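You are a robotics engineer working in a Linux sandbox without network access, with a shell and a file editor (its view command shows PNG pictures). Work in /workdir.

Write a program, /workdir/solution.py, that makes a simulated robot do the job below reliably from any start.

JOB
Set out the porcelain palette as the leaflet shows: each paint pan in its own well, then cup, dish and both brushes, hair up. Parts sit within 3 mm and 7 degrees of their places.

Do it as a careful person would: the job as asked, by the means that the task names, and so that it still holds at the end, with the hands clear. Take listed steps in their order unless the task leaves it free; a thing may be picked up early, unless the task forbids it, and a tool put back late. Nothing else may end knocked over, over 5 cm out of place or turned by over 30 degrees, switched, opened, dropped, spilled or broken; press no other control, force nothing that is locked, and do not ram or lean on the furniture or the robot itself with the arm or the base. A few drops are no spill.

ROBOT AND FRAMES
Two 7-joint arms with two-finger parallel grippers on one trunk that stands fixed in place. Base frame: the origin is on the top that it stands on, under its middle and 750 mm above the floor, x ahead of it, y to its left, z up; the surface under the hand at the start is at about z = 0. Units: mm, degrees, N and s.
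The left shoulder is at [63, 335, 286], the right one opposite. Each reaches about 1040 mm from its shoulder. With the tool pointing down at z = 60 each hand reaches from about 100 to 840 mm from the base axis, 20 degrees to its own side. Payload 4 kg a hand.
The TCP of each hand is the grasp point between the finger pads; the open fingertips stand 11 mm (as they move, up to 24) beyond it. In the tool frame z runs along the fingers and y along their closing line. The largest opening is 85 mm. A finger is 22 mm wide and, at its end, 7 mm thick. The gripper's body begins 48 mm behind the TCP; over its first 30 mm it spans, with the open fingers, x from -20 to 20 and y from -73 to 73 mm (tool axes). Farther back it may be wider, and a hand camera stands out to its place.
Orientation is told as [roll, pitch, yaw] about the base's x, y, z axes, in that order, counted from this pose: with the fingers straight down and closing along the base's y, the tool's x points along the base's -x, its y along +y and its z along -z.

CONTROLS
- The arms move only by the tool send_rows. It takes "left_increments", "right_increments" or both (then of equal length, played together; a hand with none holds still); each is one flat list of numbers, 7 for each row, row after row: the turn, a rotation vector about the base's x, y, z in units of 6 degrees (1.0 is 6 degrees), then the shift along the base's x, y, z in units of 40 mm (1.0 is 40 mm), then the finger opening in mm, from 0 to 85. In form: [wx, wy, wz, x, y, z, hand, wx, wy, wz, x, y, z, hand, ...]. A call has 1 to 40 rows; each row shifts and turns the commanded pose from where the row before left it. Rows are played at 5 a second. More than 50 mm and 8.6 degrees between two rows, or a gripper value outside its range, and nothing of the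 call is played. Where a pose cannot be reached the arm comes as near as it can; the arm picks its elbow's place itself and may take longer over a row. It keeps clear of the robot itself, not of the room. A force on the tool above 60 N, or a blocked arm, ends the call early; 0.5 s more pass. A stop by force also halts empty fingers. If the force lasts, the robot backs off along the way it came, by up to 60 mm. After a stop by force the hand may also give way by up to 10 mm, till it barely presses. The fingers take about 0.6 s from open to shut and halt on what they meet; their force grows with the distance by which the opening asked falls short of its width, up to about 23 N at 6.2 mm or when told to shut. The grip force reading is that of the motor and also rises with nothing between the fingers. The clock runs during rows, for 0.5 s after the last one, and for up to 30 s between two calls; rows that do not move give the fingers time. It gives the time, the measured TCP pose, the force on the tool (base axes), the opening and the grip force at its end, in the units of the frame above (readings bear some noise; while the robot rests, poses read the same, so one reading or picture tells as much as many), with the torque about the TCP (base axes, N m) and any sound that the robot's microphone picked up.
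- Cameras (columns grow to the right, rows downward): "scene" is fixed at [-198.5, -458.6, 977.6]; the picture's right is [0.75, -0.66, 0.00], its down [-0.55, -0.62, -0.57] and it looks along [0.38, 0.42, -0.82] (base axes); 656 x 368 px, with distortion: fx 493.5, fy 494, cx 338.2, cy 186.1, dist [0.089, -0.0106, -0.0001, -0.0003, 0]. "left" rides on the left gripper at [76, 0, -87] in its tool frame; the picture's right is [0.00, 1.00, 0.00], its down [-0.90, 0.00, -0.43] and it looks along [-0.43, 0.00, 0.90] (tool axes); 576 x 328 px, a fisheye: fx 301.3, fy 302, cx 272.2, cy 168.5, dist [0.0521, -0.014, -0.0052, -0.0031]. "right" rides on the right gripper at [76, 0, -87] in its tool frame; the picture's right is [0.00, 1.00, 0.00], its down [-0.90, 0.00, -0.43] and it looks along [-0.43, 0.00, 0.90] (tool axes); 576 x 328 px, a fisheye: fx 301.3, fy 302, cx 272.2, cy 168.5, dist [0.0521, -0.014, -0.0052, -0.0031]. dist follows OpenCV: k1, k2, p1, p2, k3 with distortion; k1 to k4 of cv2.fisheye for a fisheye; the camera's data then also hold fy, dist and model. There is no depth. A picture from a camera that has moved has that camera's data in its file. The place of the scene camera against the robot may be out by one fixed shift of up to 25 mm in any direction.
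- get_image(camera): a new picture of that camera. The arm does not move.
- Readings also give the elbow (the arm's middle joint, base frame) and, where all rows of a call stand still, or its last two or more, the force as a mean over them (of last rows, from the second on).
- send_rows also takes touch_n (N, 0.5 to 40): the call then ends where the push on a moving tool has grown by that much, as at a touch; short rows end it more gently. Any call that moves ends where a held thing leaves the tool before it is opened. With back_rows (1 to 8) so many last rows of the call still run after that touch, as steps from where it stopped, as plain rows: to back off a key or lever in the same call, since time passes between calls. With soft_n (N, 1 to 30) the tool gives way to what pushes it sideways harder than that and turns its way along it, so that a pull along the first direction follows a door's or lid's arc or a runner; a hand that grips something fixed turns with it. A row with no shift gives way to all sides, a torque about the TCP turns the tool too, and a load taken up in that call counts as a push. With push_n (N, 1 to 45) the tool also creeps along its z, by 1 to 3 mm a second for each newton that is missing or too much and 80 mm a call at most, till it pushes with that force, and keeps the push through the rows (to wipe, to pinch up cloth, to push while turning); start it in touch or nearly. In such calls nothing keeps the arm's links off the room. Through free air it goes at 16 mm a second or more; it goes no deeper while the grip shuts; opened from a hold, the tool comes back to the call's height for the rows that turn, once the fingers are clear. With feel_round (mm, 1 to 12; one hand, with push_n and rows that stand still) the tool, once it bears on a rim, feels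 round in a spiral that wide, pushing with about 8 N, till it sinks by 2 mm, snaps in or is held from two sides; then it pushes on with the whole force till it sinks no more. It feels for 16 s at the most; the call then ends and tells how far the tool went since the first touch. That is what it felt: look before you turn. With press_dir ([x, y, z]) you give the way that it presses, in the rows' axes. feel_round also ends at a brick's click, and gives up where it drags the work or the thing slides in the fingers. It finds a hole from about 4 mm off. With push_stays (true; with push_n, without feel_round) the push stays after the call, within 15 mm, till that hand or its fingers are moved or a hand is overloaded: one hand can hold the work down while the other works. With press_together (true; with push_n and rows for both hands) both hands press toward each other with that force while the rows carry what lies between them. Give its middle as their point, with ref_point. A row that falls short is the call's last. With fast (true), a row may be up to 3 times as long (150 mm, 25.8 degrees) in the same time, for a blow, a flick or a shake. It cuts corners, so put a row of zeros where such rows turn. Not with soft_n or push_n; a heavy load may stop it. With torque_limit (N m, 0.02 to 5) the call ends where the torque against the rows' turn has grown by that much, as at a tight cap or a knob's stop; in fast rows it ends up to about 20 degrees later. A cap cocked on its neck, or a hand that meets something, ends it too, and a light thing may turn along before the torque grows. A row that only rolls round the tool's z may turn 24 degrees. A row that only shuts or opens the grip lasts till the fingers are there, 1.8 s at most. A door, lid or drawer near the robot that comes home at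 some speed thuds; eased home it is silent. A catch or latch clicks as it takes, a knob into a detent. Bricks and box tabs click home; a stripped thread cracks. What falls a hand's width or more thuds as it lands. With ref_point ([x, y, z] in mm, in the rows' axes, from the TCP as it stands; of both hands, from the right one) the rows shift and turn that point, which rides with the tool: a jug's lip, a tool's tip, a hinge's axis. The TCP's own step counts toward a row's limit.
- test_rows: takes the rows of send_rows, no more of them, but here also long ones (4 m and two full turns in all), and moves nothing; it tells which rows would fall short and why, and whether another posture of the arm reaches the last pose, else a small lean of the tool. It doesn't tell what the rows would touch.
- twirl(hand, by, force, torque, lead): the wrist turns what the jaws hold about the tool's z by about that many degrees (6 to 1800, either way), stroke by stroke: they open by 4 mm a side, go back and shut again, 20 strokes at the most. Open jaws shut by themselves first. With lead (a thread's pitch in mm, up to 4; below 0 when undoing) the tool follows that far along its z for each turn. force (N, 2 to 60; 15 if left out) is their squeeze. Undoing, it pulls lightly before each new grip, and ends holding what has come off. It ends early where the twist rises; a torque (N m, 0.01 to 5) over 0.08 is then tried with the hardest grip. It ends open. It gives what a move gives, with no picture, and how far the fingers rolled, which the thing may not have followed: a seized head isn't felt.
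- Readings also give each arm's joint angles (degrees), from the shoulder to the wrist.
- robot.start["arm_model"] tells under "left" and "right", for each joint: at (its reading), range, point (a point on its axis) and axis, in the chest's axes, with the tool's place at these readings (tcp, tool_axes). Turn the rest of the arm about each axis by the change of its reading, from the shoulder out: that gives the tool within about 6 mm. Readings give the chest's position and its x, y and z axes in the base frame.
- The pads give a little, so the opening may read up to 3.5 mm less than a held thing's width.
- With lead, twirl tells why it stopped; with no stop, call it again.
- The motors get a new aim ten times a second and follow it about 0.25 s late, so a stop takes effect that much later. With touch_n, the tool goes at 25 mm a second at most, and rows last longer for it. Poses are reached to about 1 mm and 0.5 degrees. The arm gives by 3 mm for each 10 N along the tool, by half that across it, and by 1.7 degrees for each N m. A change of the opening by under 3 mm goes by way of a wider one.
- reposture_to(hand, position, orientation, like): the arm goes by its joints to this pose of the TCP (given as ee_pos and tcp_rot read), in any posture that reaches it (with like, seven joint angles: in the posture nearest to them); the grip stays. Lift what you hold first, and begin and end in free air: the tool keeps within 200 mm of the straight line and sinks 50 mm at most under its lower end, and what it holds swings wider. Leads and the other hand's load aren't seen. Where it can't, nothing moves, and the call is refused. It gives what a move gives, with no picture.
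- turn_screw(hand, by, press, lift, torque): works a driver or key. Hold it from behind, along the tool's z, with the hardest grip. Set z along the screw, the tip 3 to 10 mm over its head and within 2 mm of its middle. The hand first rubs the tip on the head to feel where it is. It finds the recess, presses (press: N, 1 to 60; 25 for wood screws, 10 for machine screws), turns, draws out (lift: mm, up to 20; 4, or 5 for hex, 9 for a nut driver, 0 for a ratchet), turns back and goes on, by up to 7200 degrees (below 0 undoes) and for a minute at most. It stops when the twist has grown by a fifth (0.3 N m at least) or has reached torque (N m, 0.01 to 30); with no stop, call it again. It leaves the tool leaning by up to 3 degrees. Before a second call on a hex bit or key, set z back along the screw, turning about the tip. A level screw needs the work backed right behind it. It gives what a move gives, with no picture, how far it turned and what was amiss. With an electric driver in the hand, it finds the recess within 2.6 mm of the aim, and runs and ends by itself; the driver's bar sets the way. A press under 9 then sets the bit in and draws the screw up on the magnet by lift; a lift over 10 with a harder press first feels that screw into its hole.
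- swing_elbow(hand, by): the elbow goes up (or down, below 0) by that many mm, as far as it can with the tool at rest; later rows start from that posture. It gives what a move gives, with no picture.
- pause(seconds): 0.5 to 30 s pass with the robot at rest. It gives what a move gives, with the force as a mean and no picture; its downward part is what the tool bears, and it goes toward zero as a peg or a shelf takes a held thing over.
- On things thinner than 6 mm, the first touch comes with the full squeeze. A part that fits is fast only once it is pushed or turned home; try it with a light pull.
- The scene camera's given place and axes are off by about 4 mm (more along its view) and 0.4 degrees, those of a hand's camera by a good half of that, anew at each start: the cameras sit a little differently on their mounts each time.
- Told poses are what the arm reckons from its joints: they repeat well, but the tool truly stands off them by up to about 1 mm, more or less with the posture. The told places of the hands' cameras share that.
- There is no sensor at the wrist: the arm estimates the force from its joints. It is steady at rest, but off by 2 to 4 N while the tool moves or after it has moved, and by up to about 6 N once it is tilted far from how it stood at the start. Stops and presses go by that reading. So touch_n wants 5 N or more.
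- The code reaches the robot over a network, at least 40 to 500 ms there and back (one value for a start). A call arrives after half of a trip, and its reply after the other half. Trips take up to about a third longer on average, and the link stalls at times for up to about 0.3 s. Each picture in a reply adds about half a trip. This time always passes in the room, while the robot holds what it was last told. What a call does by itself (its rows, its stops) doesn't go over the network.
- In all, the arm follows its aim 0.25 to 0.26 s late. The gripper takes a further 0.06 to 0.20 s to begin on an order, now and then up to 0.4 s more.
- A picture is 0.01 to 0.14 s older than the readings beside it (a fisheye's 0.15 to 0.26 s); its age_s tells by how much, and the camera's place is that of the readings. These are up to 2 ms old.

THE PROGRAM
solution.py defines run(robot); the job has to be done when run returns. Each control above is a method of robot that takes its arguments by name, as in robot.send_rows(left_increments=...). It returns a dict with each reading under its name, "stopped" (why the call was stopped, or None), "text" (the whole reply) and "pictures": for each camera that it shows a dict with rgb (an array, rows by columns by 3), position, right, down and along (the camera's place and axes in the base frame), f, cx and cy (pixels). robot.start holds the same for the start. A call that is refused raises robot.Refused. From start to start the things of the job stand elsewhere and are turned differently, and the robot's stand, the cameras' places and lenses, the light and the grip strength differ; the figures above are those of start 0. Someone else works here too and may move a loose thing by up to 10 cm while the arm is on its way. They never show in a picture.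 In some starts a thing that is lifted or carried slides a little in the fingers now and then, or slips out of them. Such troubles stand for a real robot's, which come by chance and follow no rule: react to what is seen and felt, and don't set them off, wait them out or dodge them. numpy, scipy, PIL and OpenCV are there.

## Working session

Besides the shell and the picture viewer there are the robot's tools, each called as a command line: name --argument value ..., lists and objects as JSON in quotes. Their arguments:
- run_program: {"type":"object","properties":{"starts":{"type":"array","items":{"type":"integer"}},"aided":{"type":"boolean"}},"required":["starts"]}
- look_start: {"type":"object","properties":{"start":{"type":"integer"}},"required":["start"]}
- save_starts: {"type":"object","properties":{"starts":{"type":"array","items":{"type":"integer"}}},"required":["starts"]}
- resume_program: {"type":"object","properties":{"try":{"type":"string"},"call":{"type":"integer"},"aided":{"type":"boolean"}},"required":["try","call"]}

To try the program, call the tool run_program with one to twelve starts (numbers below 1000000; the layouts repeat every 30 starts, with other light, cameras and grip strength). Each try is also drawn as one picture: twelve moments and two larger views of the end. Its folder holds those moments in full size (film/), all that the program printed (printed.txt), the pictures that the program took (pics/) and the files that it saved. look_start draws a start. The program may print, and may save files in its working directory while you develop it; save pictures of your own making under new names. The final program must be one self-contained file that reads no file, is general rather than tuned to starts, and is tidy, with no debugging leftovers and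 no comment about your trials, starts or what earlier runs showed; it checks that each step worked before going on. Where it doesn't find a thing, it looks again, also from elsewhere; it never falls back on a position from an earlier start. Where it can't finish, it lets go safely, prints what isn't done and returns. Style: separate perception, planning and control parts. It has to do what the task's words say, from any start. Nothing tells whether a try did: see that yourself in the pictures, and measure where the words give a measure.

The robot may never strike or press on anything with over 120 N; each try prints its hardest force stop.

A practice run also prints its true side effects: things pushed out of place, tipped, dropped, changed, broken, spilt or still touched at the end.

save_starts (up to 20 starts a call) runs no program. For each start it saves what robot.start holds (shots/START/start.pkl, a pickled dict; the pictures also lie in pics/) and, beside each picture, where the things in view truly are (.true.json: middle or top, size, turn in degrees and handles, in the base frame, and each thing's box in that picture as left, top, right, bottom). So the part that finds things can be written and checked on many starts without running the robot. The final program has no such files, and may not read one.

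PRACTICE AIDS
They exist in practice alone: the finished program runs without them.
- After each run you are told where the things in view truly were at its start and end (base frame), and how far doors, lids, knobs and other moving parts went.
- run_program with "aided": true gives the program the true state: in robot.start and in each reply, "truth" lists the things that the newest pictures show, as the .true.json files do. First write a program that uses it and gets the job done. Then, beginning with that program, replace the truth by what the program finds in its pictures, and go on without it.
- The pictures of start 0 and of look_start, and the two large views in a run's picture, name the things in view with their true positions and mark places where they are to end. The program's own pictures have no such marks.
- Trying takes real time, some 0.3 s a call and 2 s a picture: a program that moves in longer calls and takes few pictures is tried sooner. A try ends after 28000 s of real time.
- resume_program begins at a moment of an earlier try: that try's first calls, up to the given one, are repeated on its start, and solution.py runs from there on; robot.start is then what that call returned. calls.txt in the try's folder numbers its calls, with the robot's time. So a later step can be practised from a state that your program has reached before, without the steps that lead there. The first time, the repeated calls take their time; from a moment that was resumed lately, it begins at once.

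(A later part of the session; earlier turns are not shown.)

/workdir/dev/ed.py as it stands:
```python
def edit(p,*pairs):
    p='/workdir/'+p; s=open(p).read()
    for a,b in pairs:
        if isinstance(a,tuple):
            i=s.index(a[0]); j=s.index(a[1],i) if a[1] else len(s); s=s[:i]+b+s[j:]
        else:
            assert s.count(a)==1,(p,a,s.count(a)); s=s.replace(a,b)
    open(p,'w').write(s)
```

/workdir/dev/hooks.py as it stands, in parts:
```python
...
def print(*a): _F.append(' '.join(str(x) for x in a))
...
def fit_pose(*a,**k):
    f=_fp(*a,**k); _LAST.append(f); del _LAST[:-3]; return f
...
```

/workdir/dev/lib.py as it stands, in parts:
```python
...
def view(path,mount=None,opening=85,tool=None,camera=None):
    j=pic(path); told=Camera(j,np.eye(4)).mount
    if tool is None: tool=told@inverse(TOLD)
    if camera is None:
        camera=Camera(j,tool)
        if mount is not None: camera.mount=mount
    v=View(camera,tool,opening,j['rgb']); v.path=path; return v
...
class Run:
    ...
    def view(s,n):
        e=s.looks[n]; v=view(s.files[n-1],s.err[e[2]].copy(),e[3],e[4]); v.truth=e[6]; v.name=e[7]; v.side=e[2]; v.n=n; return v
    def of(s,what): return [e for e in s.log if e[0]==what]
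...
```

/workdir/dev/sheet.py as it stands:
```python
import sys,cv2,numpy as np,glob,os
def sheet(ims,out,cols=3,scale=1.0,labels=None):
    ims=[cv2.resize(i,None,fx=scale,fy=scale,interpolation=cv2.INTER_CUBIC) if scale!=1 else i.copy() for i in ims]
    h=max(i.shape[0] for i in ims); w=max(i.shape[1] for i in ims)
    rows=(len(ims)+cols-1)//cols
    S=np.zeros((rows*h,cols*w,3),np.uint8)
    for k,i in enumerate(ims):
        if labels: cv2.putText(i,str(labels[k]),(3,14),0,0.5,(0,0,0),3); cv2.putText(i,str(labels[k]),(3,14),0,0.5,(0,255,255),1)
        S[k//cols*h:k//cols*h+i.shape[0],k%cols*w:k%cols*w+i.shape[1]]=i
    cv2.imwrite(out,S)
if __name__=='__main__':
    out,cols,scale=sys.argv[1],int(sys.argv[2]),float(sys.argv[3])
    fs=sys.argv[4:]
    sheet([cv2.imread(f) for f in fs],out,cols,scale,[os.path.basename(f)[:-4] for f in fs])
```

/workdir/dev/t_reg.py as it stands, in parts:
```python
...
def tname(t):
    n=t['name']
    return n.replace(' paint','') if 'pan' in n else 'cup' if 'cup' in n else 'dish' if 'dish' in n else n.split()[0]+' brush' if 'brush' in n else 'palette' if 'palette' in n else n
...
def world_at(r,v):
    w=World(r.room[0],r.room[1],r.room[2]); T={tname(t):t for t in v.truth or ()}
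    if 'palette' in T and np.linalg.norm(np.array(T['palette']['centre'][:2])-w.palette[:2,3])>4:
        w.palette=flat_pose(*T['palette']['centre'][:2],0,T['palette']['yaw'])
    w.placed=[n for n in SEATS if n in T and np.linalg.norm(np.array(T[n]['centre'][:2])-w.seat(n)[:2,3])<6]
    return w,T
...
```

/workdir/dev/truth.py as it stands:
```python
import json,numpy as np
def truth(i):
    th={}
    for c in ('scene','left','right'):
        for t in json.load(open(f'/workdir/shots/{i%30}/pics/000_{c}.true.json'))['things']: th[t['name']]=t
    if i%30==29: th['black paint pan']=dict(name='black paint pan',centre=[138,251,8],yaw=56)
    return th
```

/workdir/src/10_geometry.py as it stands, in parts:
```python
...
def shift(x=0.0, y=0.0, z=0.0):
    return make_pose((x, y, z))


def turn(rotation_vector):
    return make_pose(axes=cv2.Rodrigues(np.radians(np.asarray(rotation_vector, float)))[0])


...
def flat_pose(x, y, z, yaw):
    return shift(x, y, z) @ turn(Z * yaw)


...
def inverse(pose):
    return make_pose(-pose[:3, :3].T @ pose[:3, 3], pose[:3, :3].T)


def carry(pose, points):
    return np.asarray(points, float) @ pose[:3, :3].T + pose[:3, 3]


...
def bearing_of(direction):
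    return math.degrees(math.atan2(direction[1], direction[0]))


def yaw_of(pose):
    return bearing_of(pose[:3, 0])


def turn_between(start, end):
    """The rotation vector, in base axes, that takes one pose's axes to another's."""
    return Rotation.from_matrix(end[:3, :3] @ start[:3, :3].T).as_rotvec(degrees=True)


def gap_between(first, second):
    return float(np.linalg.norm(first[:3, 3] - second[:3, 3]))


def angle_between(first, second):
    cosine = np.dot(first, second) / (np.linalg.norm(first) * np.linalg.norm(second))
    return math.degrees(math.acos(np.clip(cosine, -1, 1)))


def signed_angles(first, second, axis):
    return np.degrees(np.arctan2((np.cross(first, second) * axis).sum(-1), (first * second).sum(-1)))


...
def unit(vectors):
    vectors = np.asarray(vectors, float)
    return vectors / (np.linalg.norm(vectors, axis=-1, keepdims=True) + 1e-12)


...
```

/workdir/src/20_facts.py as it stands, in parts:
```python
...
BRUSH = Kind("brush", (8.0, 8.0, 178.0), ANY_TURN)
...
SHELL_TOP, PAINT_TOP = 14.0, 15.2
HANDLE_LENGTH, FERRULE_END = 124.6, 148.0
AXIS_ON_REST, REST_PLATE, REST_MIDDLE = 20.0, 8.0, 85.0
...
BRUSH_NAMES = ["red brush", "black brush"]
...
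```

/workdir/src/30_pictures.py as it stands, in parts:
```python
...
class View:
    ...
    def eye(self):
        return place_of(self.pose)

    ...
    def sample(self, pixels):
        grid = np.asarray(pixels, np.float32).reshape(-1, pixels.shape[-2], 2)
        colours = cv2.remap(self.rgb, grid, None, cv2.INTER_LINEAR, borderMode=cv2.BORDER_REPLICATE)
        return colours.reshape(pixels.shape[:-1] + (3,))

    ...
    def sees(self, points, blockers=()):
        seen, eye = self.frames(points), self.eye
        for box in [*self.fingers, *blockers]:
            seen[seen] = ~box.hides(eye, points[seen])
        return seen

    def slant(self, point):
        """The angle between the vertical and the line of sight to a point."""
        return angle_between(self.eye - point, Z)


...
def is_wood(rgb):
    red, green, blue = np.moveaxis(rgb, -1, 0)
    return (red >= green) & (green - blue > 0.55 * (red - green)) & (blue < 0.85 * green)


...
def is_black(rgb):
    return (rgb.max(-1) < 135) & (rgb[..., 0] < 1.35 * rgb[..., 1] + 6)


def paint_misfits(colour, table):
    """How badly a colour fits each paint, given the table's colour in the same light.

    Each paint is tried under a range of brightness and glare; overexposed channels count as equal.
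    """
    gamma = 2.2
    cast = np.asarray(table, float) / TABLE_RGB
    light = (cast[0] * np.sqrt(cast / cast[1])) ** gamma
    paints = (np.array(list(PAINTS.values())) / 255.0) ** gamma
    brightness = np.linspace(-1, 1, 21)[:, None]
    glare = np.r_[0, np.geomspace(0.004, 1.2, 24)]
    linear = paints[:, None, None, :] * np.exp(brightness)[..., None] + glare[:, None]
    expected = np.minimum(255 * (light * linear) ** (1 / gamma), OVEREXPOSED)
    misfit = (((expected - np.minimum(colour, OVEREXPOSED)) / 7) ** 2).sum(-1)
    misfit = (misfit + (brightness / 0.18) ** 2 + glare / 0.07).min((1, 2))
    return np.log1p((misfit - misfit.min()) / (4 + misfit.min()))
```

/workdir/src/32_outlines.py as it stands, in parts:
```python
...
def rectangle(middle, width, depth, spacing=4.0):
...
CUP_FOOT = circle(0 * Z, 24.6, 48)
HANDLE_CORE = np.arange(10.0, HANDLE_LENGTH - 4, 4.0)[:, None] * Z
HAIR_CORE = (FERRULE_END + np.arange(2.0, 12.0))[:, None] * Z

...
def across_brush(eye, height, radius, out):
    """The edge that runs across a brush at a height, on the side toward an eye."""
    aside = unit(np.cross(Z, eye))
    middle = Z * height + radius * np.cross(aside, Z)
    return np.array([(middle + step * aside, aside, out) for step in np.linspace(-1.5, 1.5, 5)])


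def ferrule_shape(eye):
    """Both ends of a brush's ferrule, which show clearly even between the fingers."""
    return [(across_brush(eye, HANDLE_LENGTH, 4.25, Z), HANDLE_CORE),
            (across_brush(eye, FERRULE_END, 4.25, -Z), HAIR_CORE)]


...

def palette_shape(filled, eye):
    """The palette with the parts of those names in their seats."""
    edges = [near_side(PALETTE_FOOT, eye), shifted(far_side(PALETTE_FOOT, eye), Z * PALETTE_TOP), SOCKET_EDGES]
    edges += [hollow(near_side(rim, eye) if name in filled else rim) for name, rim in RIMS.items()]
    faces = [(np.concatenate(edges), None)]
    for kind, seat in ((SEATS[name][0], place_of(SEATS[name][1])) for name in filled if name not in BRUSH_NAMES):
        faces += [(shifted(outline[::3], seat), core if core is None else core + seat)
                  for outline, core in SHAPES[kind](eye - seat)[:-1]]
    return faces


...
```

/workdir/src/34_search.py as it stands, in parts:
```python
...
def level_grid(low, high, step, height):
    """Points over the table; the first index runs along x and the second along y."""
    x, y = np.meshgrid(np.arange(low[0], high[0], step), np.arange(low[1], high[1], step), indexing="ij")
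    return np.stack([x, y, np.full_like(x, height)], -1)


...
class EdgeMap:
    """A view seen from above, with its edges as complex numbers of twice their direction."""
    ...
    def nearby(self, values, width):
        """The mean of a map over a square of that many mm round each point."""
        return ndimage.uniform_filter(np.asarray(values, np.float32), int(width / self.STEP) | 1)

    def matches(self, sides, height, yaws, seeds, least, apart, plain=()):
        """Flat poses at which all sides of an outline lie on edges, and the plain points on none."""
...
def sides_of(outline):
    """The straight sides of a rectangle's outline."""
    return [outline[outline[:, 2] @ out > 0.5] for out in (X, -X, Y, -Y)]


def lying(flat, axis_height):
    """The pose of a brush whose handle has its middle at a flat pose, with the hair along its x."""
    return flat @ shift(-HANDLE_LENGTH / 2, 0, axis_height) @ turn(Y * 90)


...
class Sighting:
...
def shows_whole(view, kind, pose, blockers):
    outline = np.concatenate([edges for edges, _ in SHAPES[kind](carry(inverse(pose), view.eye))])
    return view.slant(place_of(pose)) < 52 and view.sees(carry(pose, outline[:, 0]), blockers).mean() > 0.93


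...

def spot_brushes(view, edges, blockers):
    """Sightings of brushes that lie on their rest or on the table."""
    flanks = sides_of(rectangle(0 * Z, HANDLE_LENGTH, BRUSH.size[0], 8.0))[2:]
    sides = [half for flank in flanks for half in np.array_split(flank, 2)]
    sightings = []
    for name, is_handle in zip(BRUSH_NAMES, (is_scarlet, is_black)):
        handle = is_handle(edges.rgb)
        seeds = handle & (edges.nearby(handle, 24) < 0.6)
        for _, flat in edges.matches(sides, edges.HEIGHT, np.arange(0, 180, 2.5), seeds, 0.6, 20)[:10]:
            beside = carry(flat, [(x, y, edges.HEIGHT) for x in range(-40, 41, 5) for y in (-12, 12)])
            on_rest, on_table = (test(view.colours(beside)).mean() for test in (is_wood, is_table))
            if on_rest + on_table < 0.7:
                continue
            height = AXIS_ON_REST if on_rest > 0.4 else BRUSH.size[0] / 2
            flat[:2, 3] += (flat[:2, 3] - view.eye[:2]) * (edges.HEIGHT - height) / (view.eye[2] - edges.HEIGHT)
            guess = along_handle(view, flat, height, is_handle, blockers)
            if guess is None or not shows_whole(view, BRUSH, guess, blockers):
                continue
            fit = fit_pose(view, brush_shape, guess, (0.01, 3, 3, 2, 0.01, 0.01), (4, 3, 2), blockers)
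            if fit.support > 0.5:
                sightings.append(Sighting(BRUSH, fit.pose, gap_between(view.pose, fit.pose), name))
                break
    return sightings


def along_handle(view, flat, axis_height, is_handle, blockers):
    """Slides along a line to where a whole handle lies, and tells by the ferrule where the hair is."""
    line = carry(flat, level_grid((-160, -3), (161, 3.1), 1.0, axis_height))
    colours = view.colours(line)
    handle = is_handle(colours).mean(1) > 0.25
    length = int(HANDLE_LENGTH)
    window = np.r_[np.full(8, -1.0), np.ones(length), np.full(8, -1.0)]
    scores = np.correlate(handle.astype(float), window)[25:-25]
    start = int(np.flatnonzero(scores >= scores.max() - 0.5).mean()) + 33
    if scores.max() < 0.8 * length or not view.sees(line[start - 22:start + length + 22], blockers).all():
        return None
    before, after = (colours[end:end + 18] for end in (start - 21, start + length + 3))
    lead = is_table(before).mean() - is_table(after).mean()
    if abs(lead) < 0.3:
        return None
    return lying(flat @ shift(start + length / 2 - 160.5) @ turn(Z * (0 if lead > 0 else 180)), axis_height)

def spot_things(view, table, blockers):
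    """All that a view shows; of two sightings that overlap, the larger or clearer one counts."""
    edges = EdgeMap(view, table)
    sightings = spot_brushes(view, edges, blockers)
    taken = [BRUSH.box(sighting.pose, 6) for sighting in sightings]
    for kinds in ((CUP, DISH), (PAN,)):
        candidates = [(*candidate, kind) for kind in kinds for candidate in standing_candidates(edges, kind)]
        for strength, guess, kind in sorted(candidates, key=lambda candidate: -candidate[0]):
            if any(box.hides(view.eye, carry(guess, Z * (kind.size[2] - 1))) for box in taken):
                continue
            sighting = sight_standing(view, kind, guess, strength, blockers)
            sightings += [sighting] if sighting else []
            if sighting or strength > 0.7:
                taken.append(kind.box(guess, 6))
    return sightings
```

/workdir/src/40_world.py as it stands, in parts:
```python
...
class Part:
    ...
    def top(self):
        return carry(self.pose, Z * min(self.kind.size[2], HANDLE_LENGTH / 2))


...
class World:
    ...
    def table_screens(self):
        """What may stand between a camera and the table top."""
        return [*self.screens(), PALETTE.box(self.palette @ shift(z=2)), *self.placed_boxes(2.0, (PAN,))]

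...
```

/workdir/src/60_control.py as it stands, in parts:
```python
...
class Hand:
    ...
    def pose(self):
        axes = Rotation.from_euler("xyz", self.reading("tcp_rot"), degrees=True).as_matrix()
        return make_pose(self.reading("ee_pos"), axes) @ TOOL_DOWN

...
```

View /workdir/view/a.png

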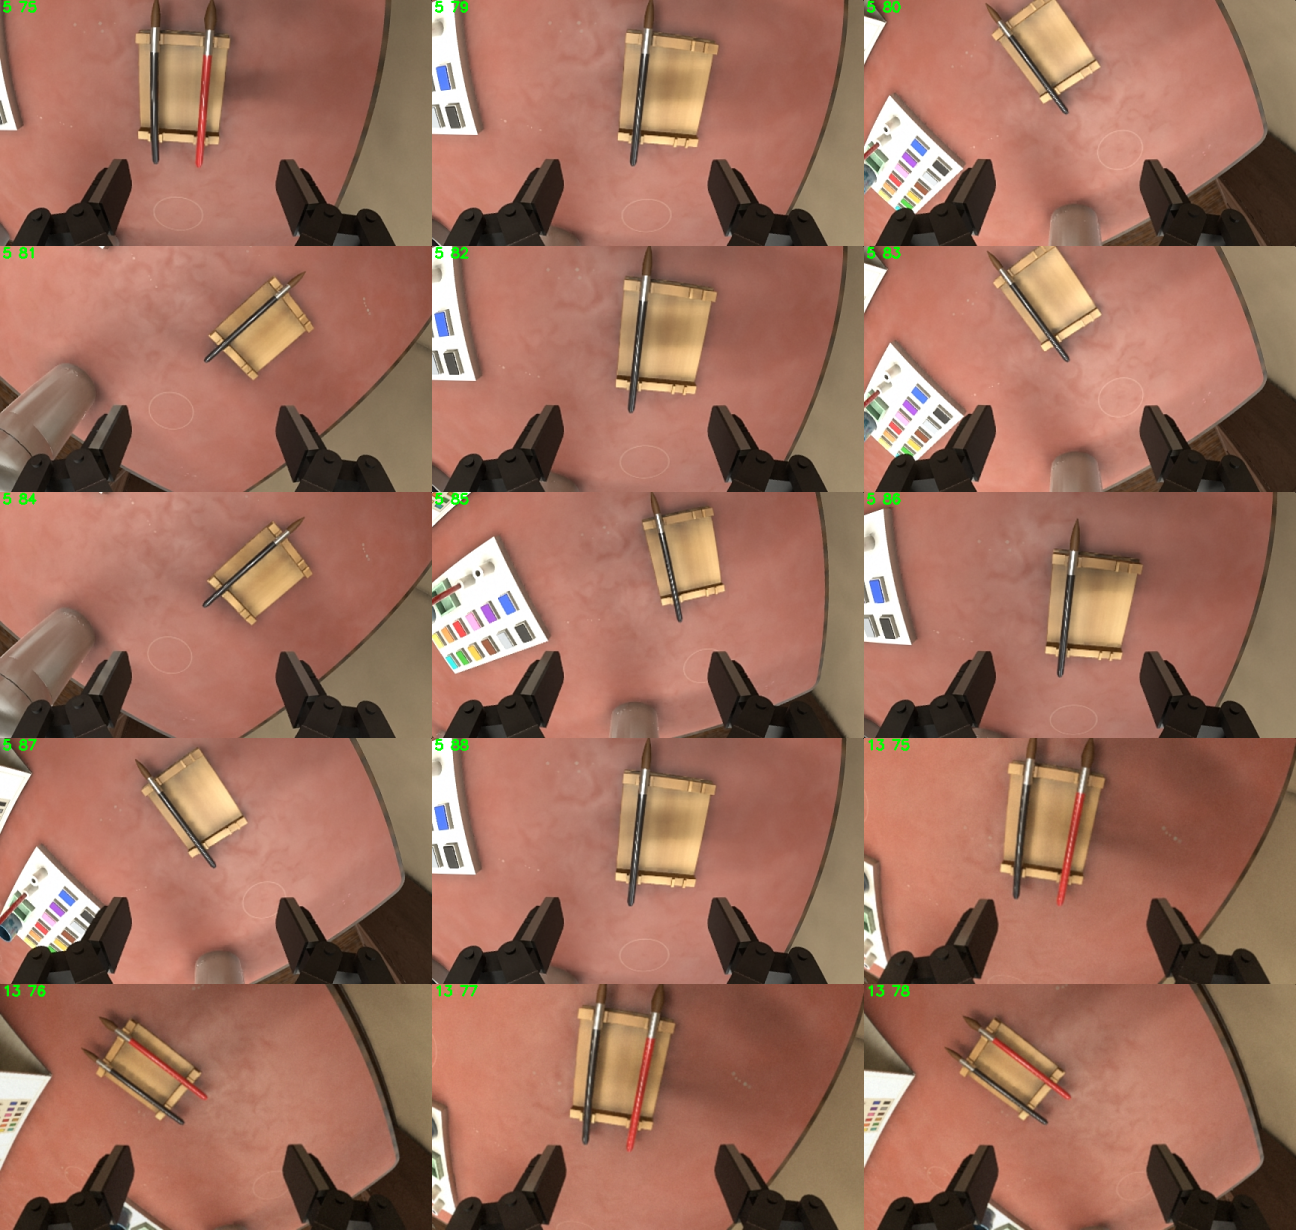

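```bash
cd /workdir/dev && cat > t_x.py <<'E'
from lib import *
from t_reg import *
def dbg(view, edges, blockers,name):
    flanks = sides_of(rectangle(0 * Z, HANDLE_LENGTH, BRUSH.size[0], 8.0))[2:]
    sides = [half for flank in flanks for half in np.array_split(flank, 2)]
    is_handle=is_scarlet if 'red' in name else is_black
    handle = is_handle(edges.rgb)
    seeds = handle & (edges.nearby(handle, 24) < 0.6)
    for s, flat in edges.matches(sides, edges.HEIGHT, np.arange(0, 180, 2.5), seeds, 0.5, 20)[:4]:
        beside = carry(flat, [(x, y, edges.HEIGHT) for x in range(-40, 41, 5) for y in (-12, 12)])
        on_rest, on_table = (test(view.colours(beside)).mean() for test in (is_wood, is_table))
        height = AXIS_ON_REST if on_rest > 0.4 else BRUSH.size[0] / 2
        flat[:2, 3] += (flat[:2, 3] - view.eye[:2]) * (edges.HEIGHT - height) / (view.eye[2] - edges.HEIGHT)
        line = carry(flat, level_grid((-160, -3), (161, 3.1), 1.0, height))
        colours = view.colours(line)
        h = is_handle(colours).mean(1) > 0.25
        guess = along_handle(view, flat, height, is_handle, blockers)
        print('  ',round(s,2),flat[:2,3].round(),round(yaw_of(flat),1),round(on_rest,2),round(on_table,2),''.join('#' if x else '.' for x in h[::4]),guess is not None and shows_whole(view, BRUSH, guess, blockers),guess is not None and fit_pose(view, brush_shape, guess, (0.01, 3, 3, 2, 0.01, 0.01), (4, 3, 2), blockers).support)
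for d,ns in (('012_start5',(79,82,84,85,86)),('012_start13',(75,77)),('012_start15',(77,85,86))):
    r=Run(d)
    for n in ns:
        v=r.view(n); w,T=world_at(r,v); sc=w.table_screens(); print(d,n)
        dbg(v,EdgeMap(v,w.table),sc,v.name)
E
python3 t_x.py
```

```text
012_start5 79
   0.98 [ 237. -720.] 0.0 0.5 0.5 ################################################################################# False False
   0.98 [ 258. -720.] 0.0 0.5 0.5 ################################################################################# False False
   0.98 [ 214. -720.] 0.0 0.5 0.5 ################################################################################# False False
   0.97 [ 284. -720.] 0.0 0.5 0.5 ################################################################################# False False
012_start5 82
   0.97 [ 251. -720.] 0.0 0.5 0.5 ################################################################################# False False
   0.97 [ 285. -720.] 0.0 0.5 0.5 ################################################################################# False False
   0.97 [ 317. -475.] 175.0 1.0 0.0 ...............###########################################....................... False False
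   0.97 [ 209. -720.] 0.0 0.5 0.5 ################################################################################# False False
012_start5 84
   0.96 [ 318. -475.] 175.0 1.0 0.0 ................##########################################....................... False False
   0.95 [ 503. -720.] 0.0 0.5 0.5 ##############################################################................... False False
   0.95 [ 453. -720.] 0.0 0.5 0.5 ##########################################################################....... False False
   0.95 [ 480. -720.] 0.0 0.5 0.5 ####################################################################............. False False
012_start5 85
   0.95 [ 312. -475.] 175.0 0.94 0.06 ..............###########################################........................ False False
   0.87 [ 335. -478.] 175.0 1.0 0.0 ....................###########################################.................. True 0.23943661971830985
   0.86 [ 362. -481.] 175.0 0.88 0.12 ...........................###########################################........... True 0.6212121212121212
   0.75 [ 351. -267.] 0.0 0.0 0.5 ...............#.......############################################.............. False False
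012_start5 86
   0.98 [ 252. -720.] 0.0 0.5 0.5 ################################################################################# False False
   0.97 [ 306. -720.] 0.0 0.5 0.5 ################################################################################# False False
   0.97 [ 278. -720.] 0.0 0.5 0.5 ################################################################################# False False
   0.97 [ 232. -720.] 0.0 0.5 0.5 ################################################################################# False False
012_start13 75
   0.94 [ 426. -500.] 10.0 1.0 0.0 .......................###############################........................... True 0.39436619718309857
   0.92 [ 450. -496.] 10.0 1.0 0.0 .................###############################................................. True 0.43661971830985913
   0.8 [ 474. -494.] 15.0 0.82 0.18 ..............................############....................................... False False
   0.79 [ 404. -504.] 10.0 0.71 0.29 ............................################################..................... True 0.36619718309859156
012_start13 77
   0.95 [ 421. -501.] 10.0 0.94 0.06 ........................################################......................... True 0.49295774647887325
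   0.93 [ 458. -494.] 10.0 1.0 0.0 ...............###############################................................... True 0.4225352112676056
   0.77 [ 480. -493.] 15.0 0.76 0.24 ............................#############........................................ False False
   0.74 [ 401. -504.] 10.0 0.65 0.35 .............................################################.................... True 0.4225352112676056
012_start15 77
   0.96 [ 344. -302.] 170.0 0.88 0.12 .........................################################........................ True 0.23943661971830985
   0.95 [ 366. -306.] 170.0 1.0 0.0 ...............................###############################................... True 0.4084507042253521
   0.93 [ 390. -311.] 170.0 0.94 0.06 .....................................###############################............. True 0.36619718309859156
   0.72 [ 325. -298.] 170.0 0.65 0.35 ....................################################............................. True 0.4788732394366197
012_start15 85
   0.97 [ 243. -475.] 0.0 0.5 0.5 ################################################################################# False False
   0.96 [ 269. -475.] 0.0 0.5 0.5 ################################################################################# False False
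   0.96 [ 217. -475.] 0.0 0.5 0.5 ################################################################################# False False
   0.96 [ 290. -475.] 0.0 0.5 0.5 #############################################################################.... False False
012_start15 86
   0.96 [ 356. -252.] 170.0 0.94 0.06 ...................######################################........................ True 0.38028169014084506
   0.94 [ 378. -257.] 170.0 1.0 0.0 .........................#####################################................... True 0.39436619718309857
   0.94 [ 345. -473.] 0.0 0.5 0.5 ##################.#############################################.################ False False
   0.94 [ 322. -473.] 0.0 0.5 0.5 ########################.#############################################.########## False False
```

```bash
cd /workdir/dev && cat > t_brush.py <<'E'
from lib import *
from t_reg import world_at,tname
from multiprocessing import Pool
def cases(d):
    r=Run(d); red=None; gone=set(); 
    for n,l in r.looks.items():
        T={tname(t):t for t in l[6] or ()}
        if red is None and 'red brush' in T: red=T['red brush']
    if red is None: return
    picks=[e[1] for e in r.of('pick') if e[2]=='brush']
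    for n,l in r.looks.items():
        if l[3]<60 : continue
        names=[b for i,b in enumerate(BRUSH_NAMES) if len(picks)<=i or n<=picks[i]]
        if len(picks)>2 and n>picks[0]: continue
        v=r.view(n); w,T=world_at(r,v)
        a=red['yaw']+YAW0; h=np.array([math.cos(math.radians(a)),math.sin(math.radians(a)),0]); out={}
        for b in names:
            c=np.array(red['centre'],float)+(np.cross(Z,h)*50 if 'black' in b else 0)
            out[b]=lying(flat_pose(*(c-h*(89-HANDLE_LENGTH/2))[:2],0,a),20.0)
        yield n,v,w,out
YAW0=0
def one(d):
    out=[]; st=np.zeros(3,int); err=[]
    for n,v,w,B in cases(d):
        sc=w.table_screens(); S=spot_brushes(v,EdgeMap(v,w.table),sc); used=[]
        for b,p in B.items():
            m=[s for s in S if s.name==b and gap_between(s.pose,p)<8 and angle_between(s.pose[:3,2],p[:3,2])<6]; used+=m
            near=gap_between(v.pose,p@shift(z=62))
            if m and near<300: err.append(np.r_[carry(inverse(p),carry(m[0].pose,Z*65))[1:]-(0,65),signed_angles(p[:3,2],m[0].pose[:3,2],Z)])
            if near<380 and v.slant(carry(p,Z*62))<48 and v.sees(carry(p,np.arange(-10,172,8.)[:,None]*Z),sc).all():
                st[0]+=1
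                if not m: st[1]+=1; out.append(f'{d} {n} MISS {b} d {near:.0f}')
        for s in S:
            if not any(s is u for u in used): st[2]+=1; out.append(f'{d} {n} GHOST {s.name} {carry(s.pose,Z*89).round()} d {s.distance:.0f} '+(f'true {carry(B[s.name],Z*89).round()}' if s.name in B else ''))
    return out,st,err
DS=[d.split('/')[-1] for a in ('010','012') for d in sorted(glob.glob(f'/workdir/runs/{a}*'))]
if __name__=='__main__':
    with Pool(2) as p: R=p.map(one,DS,1)
    L=[x for o,s,e in R for x in o]; [print(x) for x in L[:int(sys.argv[1])]]
    E=np.array([x for o,s,e in R for x in e]); print('expected, missed, ghosts',sum(s for o,s,e in R),'err',E.mean(0),E.std(0),np.abs(E).max(0))
E
cat > t_x.py <<'E'
from t_brush import *
import t_brush
for d in DS[6:]:
    r=Run(d); t=[t for l in r.looks.values() for t in l[6] or () if 'brush' in t['name']][0]; e=[e for e in r.of('pick') if e[2]=='brush']
    print(d,t['yaw'],e and round(bearing_of(e[0][3][:3,2])))
E
python3 t_x.py
```

```text
012_start0 -98.0 -8
012_start11 -99.0 -10
012_start12 -109.0 -19
012_start13 -80.0 8
012_start15 -101.0 -12
012_start18 -69.0 20
012_start2 -80.0 9
012_start23 -58.0 32
012_start28 -92.0 -1
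012_start5 -94.0 -6
012_start6 -63.0 26
012_start8 -84.0 5
```

```bash
cd /workdir/dev && sed -i 's/^YAW0=0/YAW0=89.5/' t_brush.py && python3 t_brush.py 0 && cat > t_x.py <<'E'
from t_brush import *
import random
strips={b:[] for b in BRUSH_NAMES}
for d in DS:
    for n,v,w,B in cases(d):
        for b,p in B.items():
            if gap_between(v.pose,p@shift(z=62))<380 and v.slant(carry(p,Z*62))<48 and v.sees(carry(p,np.arange(-10,172,8.)[:,None]*Z),w.table_screens()).all():
                g=np.array([[(0,y,z) for z in np.arange(-20,190,.35)] for y in np.arange(-9,9,.4)])
                strips[b].append(v.colours(carry(p,g))[...,::-1].astype(np.uint8))
random.seed(1)
cv2.imwrite('../view/a.png',np.hstack([np.vstack(random.sample(strips[b],20)) for b in BRUSH_NAMES]))
E
python3 t_x.py
```

```text
expected, missed, ghosts [75 22  9] err [ 0.4  -0.07  0.15] [0.81 0.71 0.89] [2.16 1.64 2.99]
```

View /workdir/view/a.png

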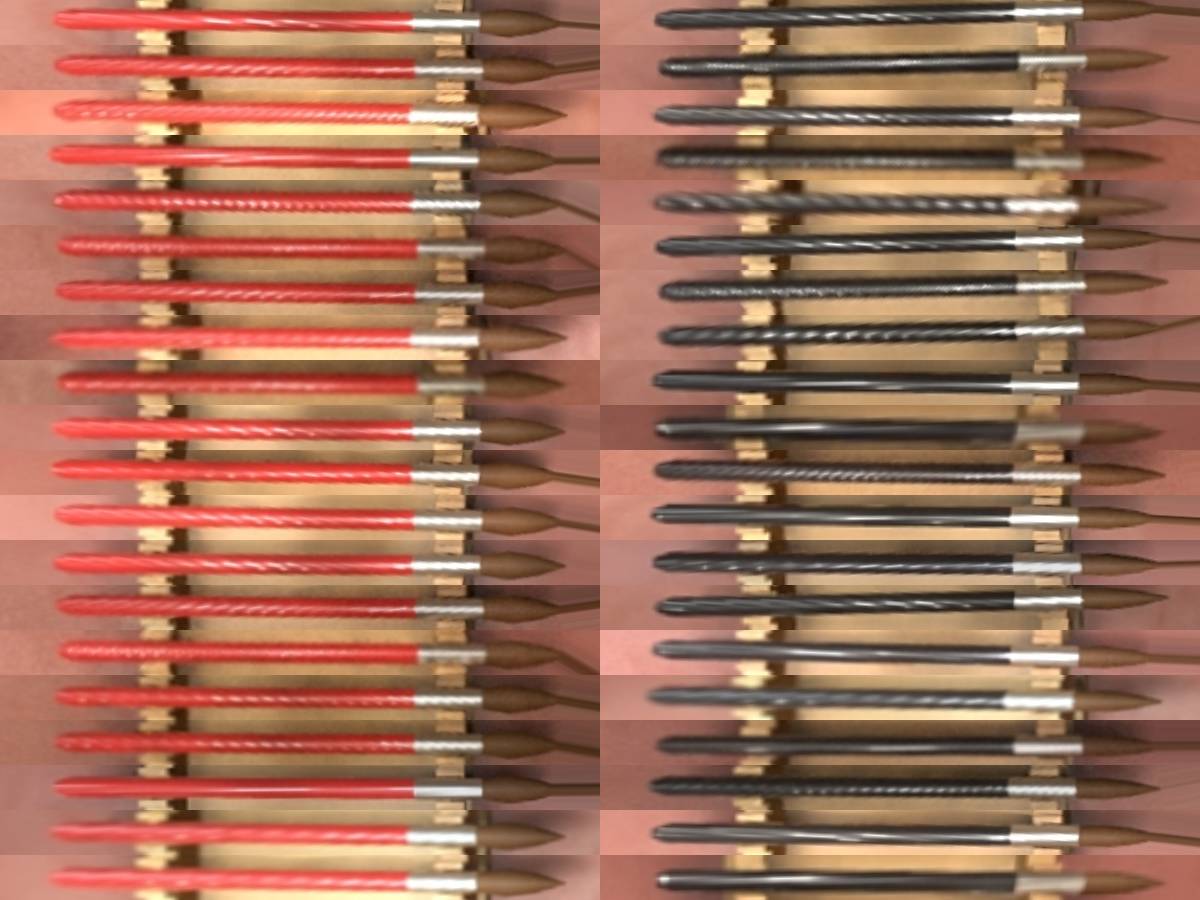

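```bash
cd /workdir/dev && cat > e1.py <<'E'
from ed import edit
edit('src/30_pictures.py',
('''def paint_misfits(''','''def is_metal(rgb):
    return (rgb.min(-1) > 0.75 * rgb.max(-1)) & (rgb.max(-1) > 115)


def is_hair(rgb):
    red, green, blue = np.moveaxis(rgb, -1, 0)
    return (red > 1.15 * green) & (green > 1.2 * blue) & (red < 190)


def paint_misfits('''))
edit('src/32_outlines.py',
('''HANDLE_CORE = np.arange(10.0, HANDLE_LENGTH - 4, 4.0)[:, None] * Z
''','''HANDLE_AXIS = np.arange(10.0, HANDLE_LENGTH - 4, 4.0)[:, None] * Z
'''),
(('def ferrule_shape','def palette_shape'),'''def handle_core(eye):
    """Points on a handle to both sides of the highlight that runs along it."""
    return np.concatenate([HANDLE_AXIS + step * unit(np.cross(Z, eye)) for step in (-2, 0, 2)])


def ferrule_shape(eye):
    """Both ends of a brush's ferrule, which show clearly even between the fingers."""
    return [(across_brush(eye, HANDLE_LENGTH, 4.25, Z), handle_core(eye)),
            (across_brush(eye, FERRULE_END, 4.25, -Z), HAIR_CORE)]


def brush_shape(eye):
    aside = unit(np.cross(Z, eye))
    edges = [(point + sign * HANDLE_RADIUS * aside, Z, sign * aside) for point in HANDLE_AXIS for sign in (1, -1)]
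    edges += list(across_brush(eye, 0.0, 2.0 * np.sign(eye[2]), -Z))
    return [(np.array(edges), handle_core(eye)), *ferrule_shape(eye)]


'''))
edit('src/20_facts.py',('HANDLE_LENGTH, FERRULE_END = 124.6, 148.0','HANDLE_RADIUS, HANDLE_LENGTH, FERRULE_END = 3.7, 124.6, 148.0'))
edit('src/34_search.py',
(('def spot_brushes','def spot_things'),'''def spot_brushes(view, edges, blockers):
    """Sightings of brushes that lie on their rest or on the table."""
    flanks = sides_of(rectangle(0 * Z, HANDLE_LENGTH, BRUSH.size[0], 8.0))[2:]
    sides = [half for flank in flanks for half in np.array_split(flank, 2)]
    sightings = []
    for name, is_handle in zip(BRUSH_NAMES, (is_scarlet, is_black)):
        handle = is_handle(edges.rgb)
        seeds = handle & (edges.nearby(handle, 24) < 0.6)
        guesses = []
        for _, flat in edges.matches(sides, edges.HEIGHT, np.arange(0, 180, 2.5), seeds, 0.6, 20):
            beside = carry(flat, [(x, y, edges.HEIGHT) for x in range(-40, 41, 5) for y in (-12, 12)])
            height = AXIS_ON_REST if is_wood(view.colours(beside)).mean() > 0.4 else BRUSH.size[0] / 2
            flat[:2, 3] += (flat[:2, 3] - view.eye[:2]) * (edges.HEIGHT - height) / (view.eye[2] - edges.HEIGHT)
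            guesses += [brush_along(view, flat @ turn(Z * angle), height, is_handle) for angle in (0, 180)]
        score, guess = max(guesses, key=lambda entry: entry[0], default=(0, None))
        if score > 0.4 and shows_whole(view, BRUSH, guess, blockers):
            fit = fit_pose(view, brush_shape, guess, (0.01, 3, 3, 2, 0.01, 0.01), (5, 4, 3, 2), blockers,
                           pivot=guess @ shift(z=HANDLE_LENGTH / 2))
            if fit.support > 0.4:
                sightings.append(Sighting(BRUSH, fit.pose, gap_between(view.pose, fit.pose), name))
    return sightings


def brush_along(view, flat, axis_height, is_handle):
    """Slides along a line to where handle, ferrule and hair follow each other best; gives score and pose."""
    colours = view.colours(carry(flat, level_grid((-140, -3), (190, 3.1), 1.0, axis_height)))
    handle, metal, hair = (np.minimum(test(colours).mean(1) / 0.4, 1) for test in (is_handle, is_metal, is_hair))
    starts = np.arange(10, 150)

    def share(values, first, last):
        return values[starts[:, None] + np.arange(first, last)].mean(1)

    length, ferrule_end = round(HANDLE_LENGTH), round(FERRULE_END)
    shares = [share(1 - handle, -8, 0), share(handle, 0, 12), share(handle, 12, length),
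              share(handle - metal / 2, length - 12, length), share(metal, length, ferrule_end),
              share(hair - metal, ferrule_end, ferrule_end + 10)]
    scores = (np.mean(shares, 0) + np.min(shares, 0)) / 2
    middle = starts[scores.argmax()] - 140.5 + length / 2
    return scores.max() - 0.2, lying(flat @ shift(middle), axis_height)


'''))
edit('src/40_world.py',('min(self.kind.size[2], HANDLE_LENGTH / 2)','min(self.kind.size[2], BRUSH.size[2] / 2)'))
E
python3 e1.py && python3 t_brush.py 30
```

```text
012_start6 77 MISS black brush d 228
expected, missed, ghosts [75  1  0] err [0.13 0.16 0.13] [0.9  0.71 0.89] [2.68 1.68 2.14]
```

```bash
cd /workdir/dev && python3 - <<'E'
from ed import edit
edit('src/34_search.py',('return scores.max() - 0.2, lying','return scores.max(), lying'),('if score > 0.4 and shows_whole(view, BRUSH','if score > 0.6 and shows_whole(view, BRUSH'))
E
cat > t_x.py <<'E'
from t_brush import *
import lib
log=[]
_ba=lib.brush_along
def ba(view,flat,h,t):
    s,p=_ba(view,flat,h,t); log.append((s,p,t.__name__)); return s,p
lib.brush_along=ba
_fp=lib.fit_pose; sup=[]
def fp(*a,**k):
    f=_fp(*a,**k); sup.append(f.support); return f
lib.fit_pose=fp
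def one(d):
    G=[];F=[]; del sup[:]
    for n,v,w,B in cases(d):
        del log[:]; spot_brushes(v,EdgeMap(v,w.table),w.table_screens())
        for b,t in zip(BRUSH_NAMES,('is_scarlet','is_black')):
            p=B.get(b); c=[(s,p is not None and gap_between(q,p)<10 and angle_between(q[:3,2],p[:3,2])<8) for s,q,tt in log if tt==t]
            if p is not None and gap_between(v.pose,p@shift(z=62))<380 and v.slant(carry(p,Z*62))<48 and v.sees(carry(p,np.arange(-10,172,8.)[:,None]*Z),w.table_screens()).all(): G.append((round(max([s for s,ok in c if ok],default=0),2),d,n,b))
            F.append((round(max([s for s,ok in c if not ok],default=0),2),d,n,b))
    return G,F,list(sup)
with Pool(2) as p: R=p.map(one,DS,1)
print(sorted(x for g,f,s in R for x in g)[:6]); print(sorted(x for g,f,s in R for x in f)[-6:]); print(np.sort([x for g,f,s in R for x in s])[:25])
E
python3 t_x.py | sed 's/np.float64//g'
```

```text
[((0.41), '012_start6', 77, 'black brush'), ((0.68), '010_start8', 79, 'black brush'), ((0.7), '010_start3', 80, 'black brush'), ((0.71), '010_start3', 84, 'black brush'), ((0.73), '012_start8', 79, 'black brush'), ((0.74), '012_start28', 81, 'black brush')]
[((0.69), '010_start10', 7, 'black brush'), ((0.69), '010_start5', 77, 'black brush'), ((0.69), '012_start15', 7, 'black brush'), ((0.69), '012_start6', 7, 'black brush'), ((0.71), '012_start5', 80, 'black brush'), ((0.79), '012_start13', 9, 'black brush')]
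[0.56 0.56 0.58 0.58 0.58 0.58 0.58 0.59 0.59 0.59 0.59 0.59 0.59 0.59 0.59 0.59 0.59 0.61 0.61 0.61 0.61 0.61 0.61 0.61 0.62]
```

```bash
cd /workdir/dev && cat > t_x.py <<'E'
from t_brush import *
ims=[]
for d,m in (('012_start6',77),('010_start8',79),('010_start3',80),('012_start13',9),('012_start5',80),('012_start6',7)):
    for n,v,w,B in cases(d):
        if n==m:
            p=B['black brush']; g=np.array([[(0,y,z) for z in np.arange(-20,190,.2)] for y in np.arange(-7,7,.2)])
            c=v.colours(carry(p,g)); m3=np.stack([is_black(c),is_metal(c),is_hair(c)],-1)*255
            ims+=[c[...,::-1].astype(np.uint8),m3.astype(np.uint8)]
cv2.imwrite('../view/a.png',np.vstack(ims))
E
python3 t_x.py
```

```text
(no output)
```

View /workdir/view/a.png

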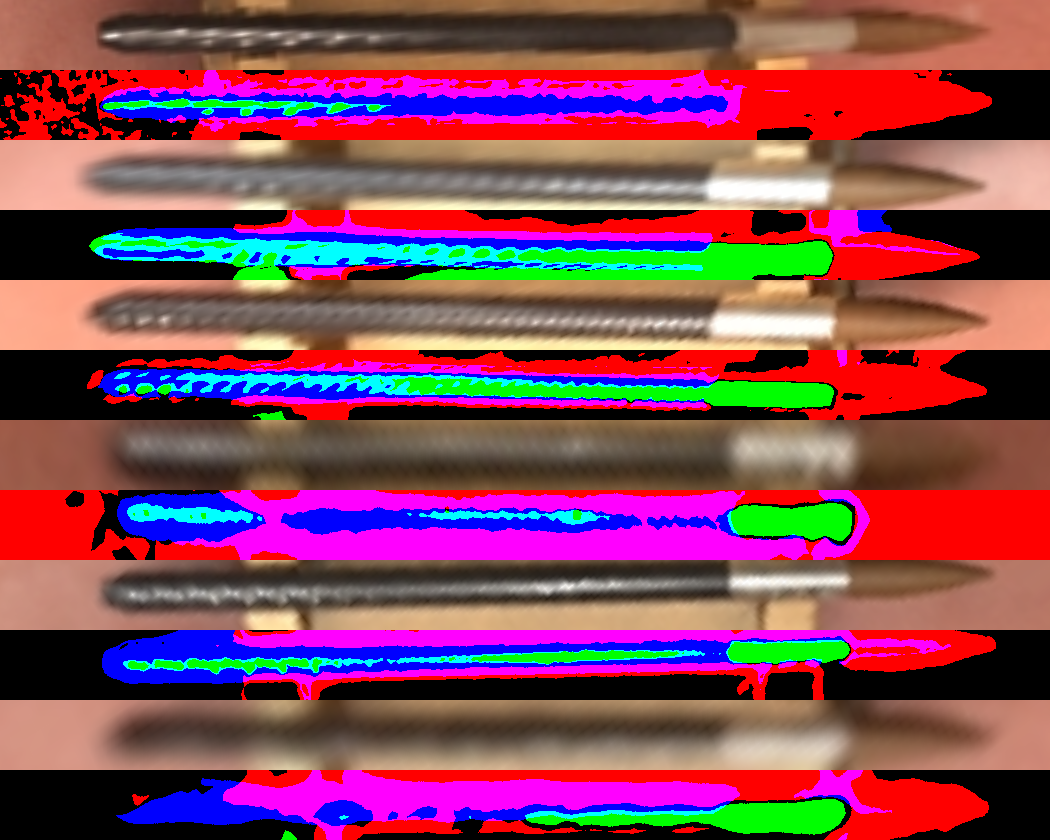

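```bash
cd /workdir/dev && python3 - <<'E'
from ed import edit
edit('src/30_pictures.py',(('def is_metal','def paint_misfits'),''))
edit('src/34_search.py',(('def brush_along','def spot_things'),'''def brush_along(view, flat, axis_height, is_handle):
    """Slides along a line to where a whole handle ends in a bright ferrule; gives a score and the pose."""
    colours = view.colours(carry(flat, level_grid((-140, -3), (190, 3.1), 1.0, axis_height)))
    handle, brightness = is_handle(colours).mean(1) > 0.25, np.log(colours[:, 1:-1, 2].mean(1) + 10)
    starts = np.arange(10, 150)

    def mean(values, first, last):
        return values[starts[:, None] + np.arange(first, last)].mean(1)

    length, ferrule_end = round(HANDLE_LENGTH), round(FERRULE_END)
    ferrule = mean(brightness, length, ferrule_end)
    steps = [ferrule - mean(brightness, first, first + 10) for first in (length - 10, ferrule_end)]
    whole = mean(handle, 0, length) ** 3 * (1 - mean(handle, -12, -4))
    scores = (np.min(steps, 0) + np.mean(steps, 0)) * whole
    return scores.max(), lying(flat @ shift(starts[scores.argmax()] - 140.5 + length / 2), axis_height)


'''),('if score > 0.6 and shows_whole(view, BRUSH','if score > 0.4 and shows_whole(view, BRUSH'))
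E
cat > t_x.py <<'E'
from t_brush import *
import lib
log=[]
_ba=lib.brush_along
def ba(view,flat,h,t):
    s,p=_ba(view,flat,h,t); log.append((s,p,t.__name__)); return s,p
lib.brush_along=ba
def one(d):
    G=[];F=[]
    for n,v,w,B in cases(d):
        del log[:]; spot_brushes(v,EdgeMap(v,w.table),w.table_screens())
        for b,t in zip(BRUSH_NAMES,('is_scarlet','is_black')):
            p=B.get(b); c=[(s,p is not None and gap_between(q,p)<25 and angle_between(q[:3,2],p[:3,2])<15) for s,q,tt in log if tt==t and shows_whole(v,BRUSH,q,w.table_screens())]
            if p is not None and gap_between(v.pose,p@shift(z=62))<380 and v.slant(carry(p,Z*62))<48 and v.sees(carry(p,np.arange(-10,172,8.)[:,None]*Z),w.table_screens()).all(): G.append((round(float(max([s for s,ok in c if ok],default=0)),2),d[2:],n,b[0]))
            F.append((round(float(max([s for s,ok in c if not ok],default=0)),2),d[2:],n,b[0]))
    return G,F
with Pool(2) as p: R=p.map(one,DS,1)
print(sorted(x for g,f in R for x in g)[:6]); print(sorted(x for g,f in R for x in f)[-6:])
E
python3 t_x.py;  python3 t_brush.py 30
```

```text
[(0.91, '0_start8', 79, 'r'), (0.98, '0_start8', 79, 'b'), (1.03, '2_start0', 77, 'b'), (1.03, '2_start8', 75, 'r'), (1.06, '2_start11', 75, 'r'), (1.09, '2_start0', 77, 'r')]
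[(0.37, '0_start0', 101, 'b'), (0.38, '2_start23', 6, 'b'), (0.38, '2_start28', 8, 'b'), (0.48, '2_start11', 8, 'b'), (0.54, '2_start5', 6, 'b'), (0.73, '0_start5', 6, 'b')]
expected, missed, ghosts [75  0  0] err [0.14 0.15 0.27] [0.93 0.7  0.78] [2.68 1.69 2.04]
```

```bash
cd /workdir/dev && sed -i 's/if score > 0.4 and shows_whole(view, BRUSH/if score > 0.6 and shows_whole(view, BRUSH/' ../src/34_search.py && cat > t_slide.py <<'E'
from t_reg import *
import re
# true shift of the held part in the tool between the grip and the look over the seat
for a in sys.argv[1:]:
  for d in sorted(glob.glob(f'/workdir/runs/{a}*')):
    d=d.split('/')[-1]; r=Run(d); last=None
    for e in r.log:
        if e[0] not in ('gripped','over seat'): continue
        l=r.looks[e[1]]; T={tname(t):t for t in l[6] or ()}; t=T.get(l[7])
        if t is None: last=None; continue
        c=carry(inverse(l[4]),t['centre'])
        if e[0]=='over seat' and last is not None and (np.linalg.norm(c-last)>2.2 or (t['tilt']>2)):
            print(d,e[1],l[7],'true slide',c-last,'tilt',t['tilt'],'fit d',carry(e[4],Z*t['size'][2]/2)-carry(e[3],Z*t['size'][2]/2),turn_between(e[3],e[4]))
        last=c
E
python3 t_slide.py 009 010 012
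```

```text
Traceback (most recent call last):
  File "/workdir/dev/t_slide.py", line 6, in <module>
    d=d.split('/')[-1]; r=Run(d); last=None
                          ~~~^^^
  File "/workdir/dev/lib.py", line 34, in __init__
    d='/workdir/runs/'+d; s.d=d; s.log,s.room=pickle.load(open(d+'/log.pkl','rb'))
                                 ^^^^^^^^^^^^
ValueError: too many values to unpack (expected 2)
```

```bash
cd /workdir/dev && python3 t_slide.py 010 012
```

```text
010_start0 92 red brush true slide [ 3.24  0.05 -1.95] tilt 2 fit d [ 1.2  -0.27  1.25] [-0.01 -1.79 -0.02]
010_start10 25 orange pan true slide [0.51 0.37 2.3 ] tilt 1 fit d [ 1.05 -0.    0.42] [ 0.    1.08 -0.  ]
010_start10 41 blue pan true slide [ 0.09 -0.41  3.6 ] tilt 1 fit d [1.36 0.04 1.3 ] [ 0.    1.71 -0.  ]
010_start3 78 dish true slide [-0.   0.1  3.7] tilt 0 fit d [0.67 0.06 3.25] [-0.01  1.17  0.02]
010_start8 61 grey pan true slide [-1.5   1.67 -0.1 ] tilt 0 fit d [ 0.54  0.   -0.64] [-0.02  0.43  0.03]
010_start8 65 black pan true slide [-0.69  2.09  0.43] tilt 0 fit d [ 0.36 -0.   -0.34] [ 0.    0.47 -0.  ]
012_start11 29 red pan true slide [0.19 0.41 2.8 ] tilt 1 fit d [0.1  0.61 3.12] [ 0.02 -0.07 -0.01]
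012_start11 73 dish true slide [-0.1   0.92  4.4 ] tilt 0 fit d [0.22 0.14 3.61] [-0.01  2.03  0.01]
012_start15 35 pink pan true slide [-0.33  2.16 -0.39] tilt 0 fit d [-0.38  0.01  0.24] [ 0.    0.06 -0.  ]
012_start15 39 purple pan true slide [-0.43  1.27  1.91] tilt 2 fit d [ 1.2  -0.16  0.96] [ 0.   -0.97 -0.01]
012_start28 33 pink pan true slide [-1.54  0.89  1.67] tilt 0 fit d [ 0.67 -0.    0.84] [-0.    2.64  0.  ]
```

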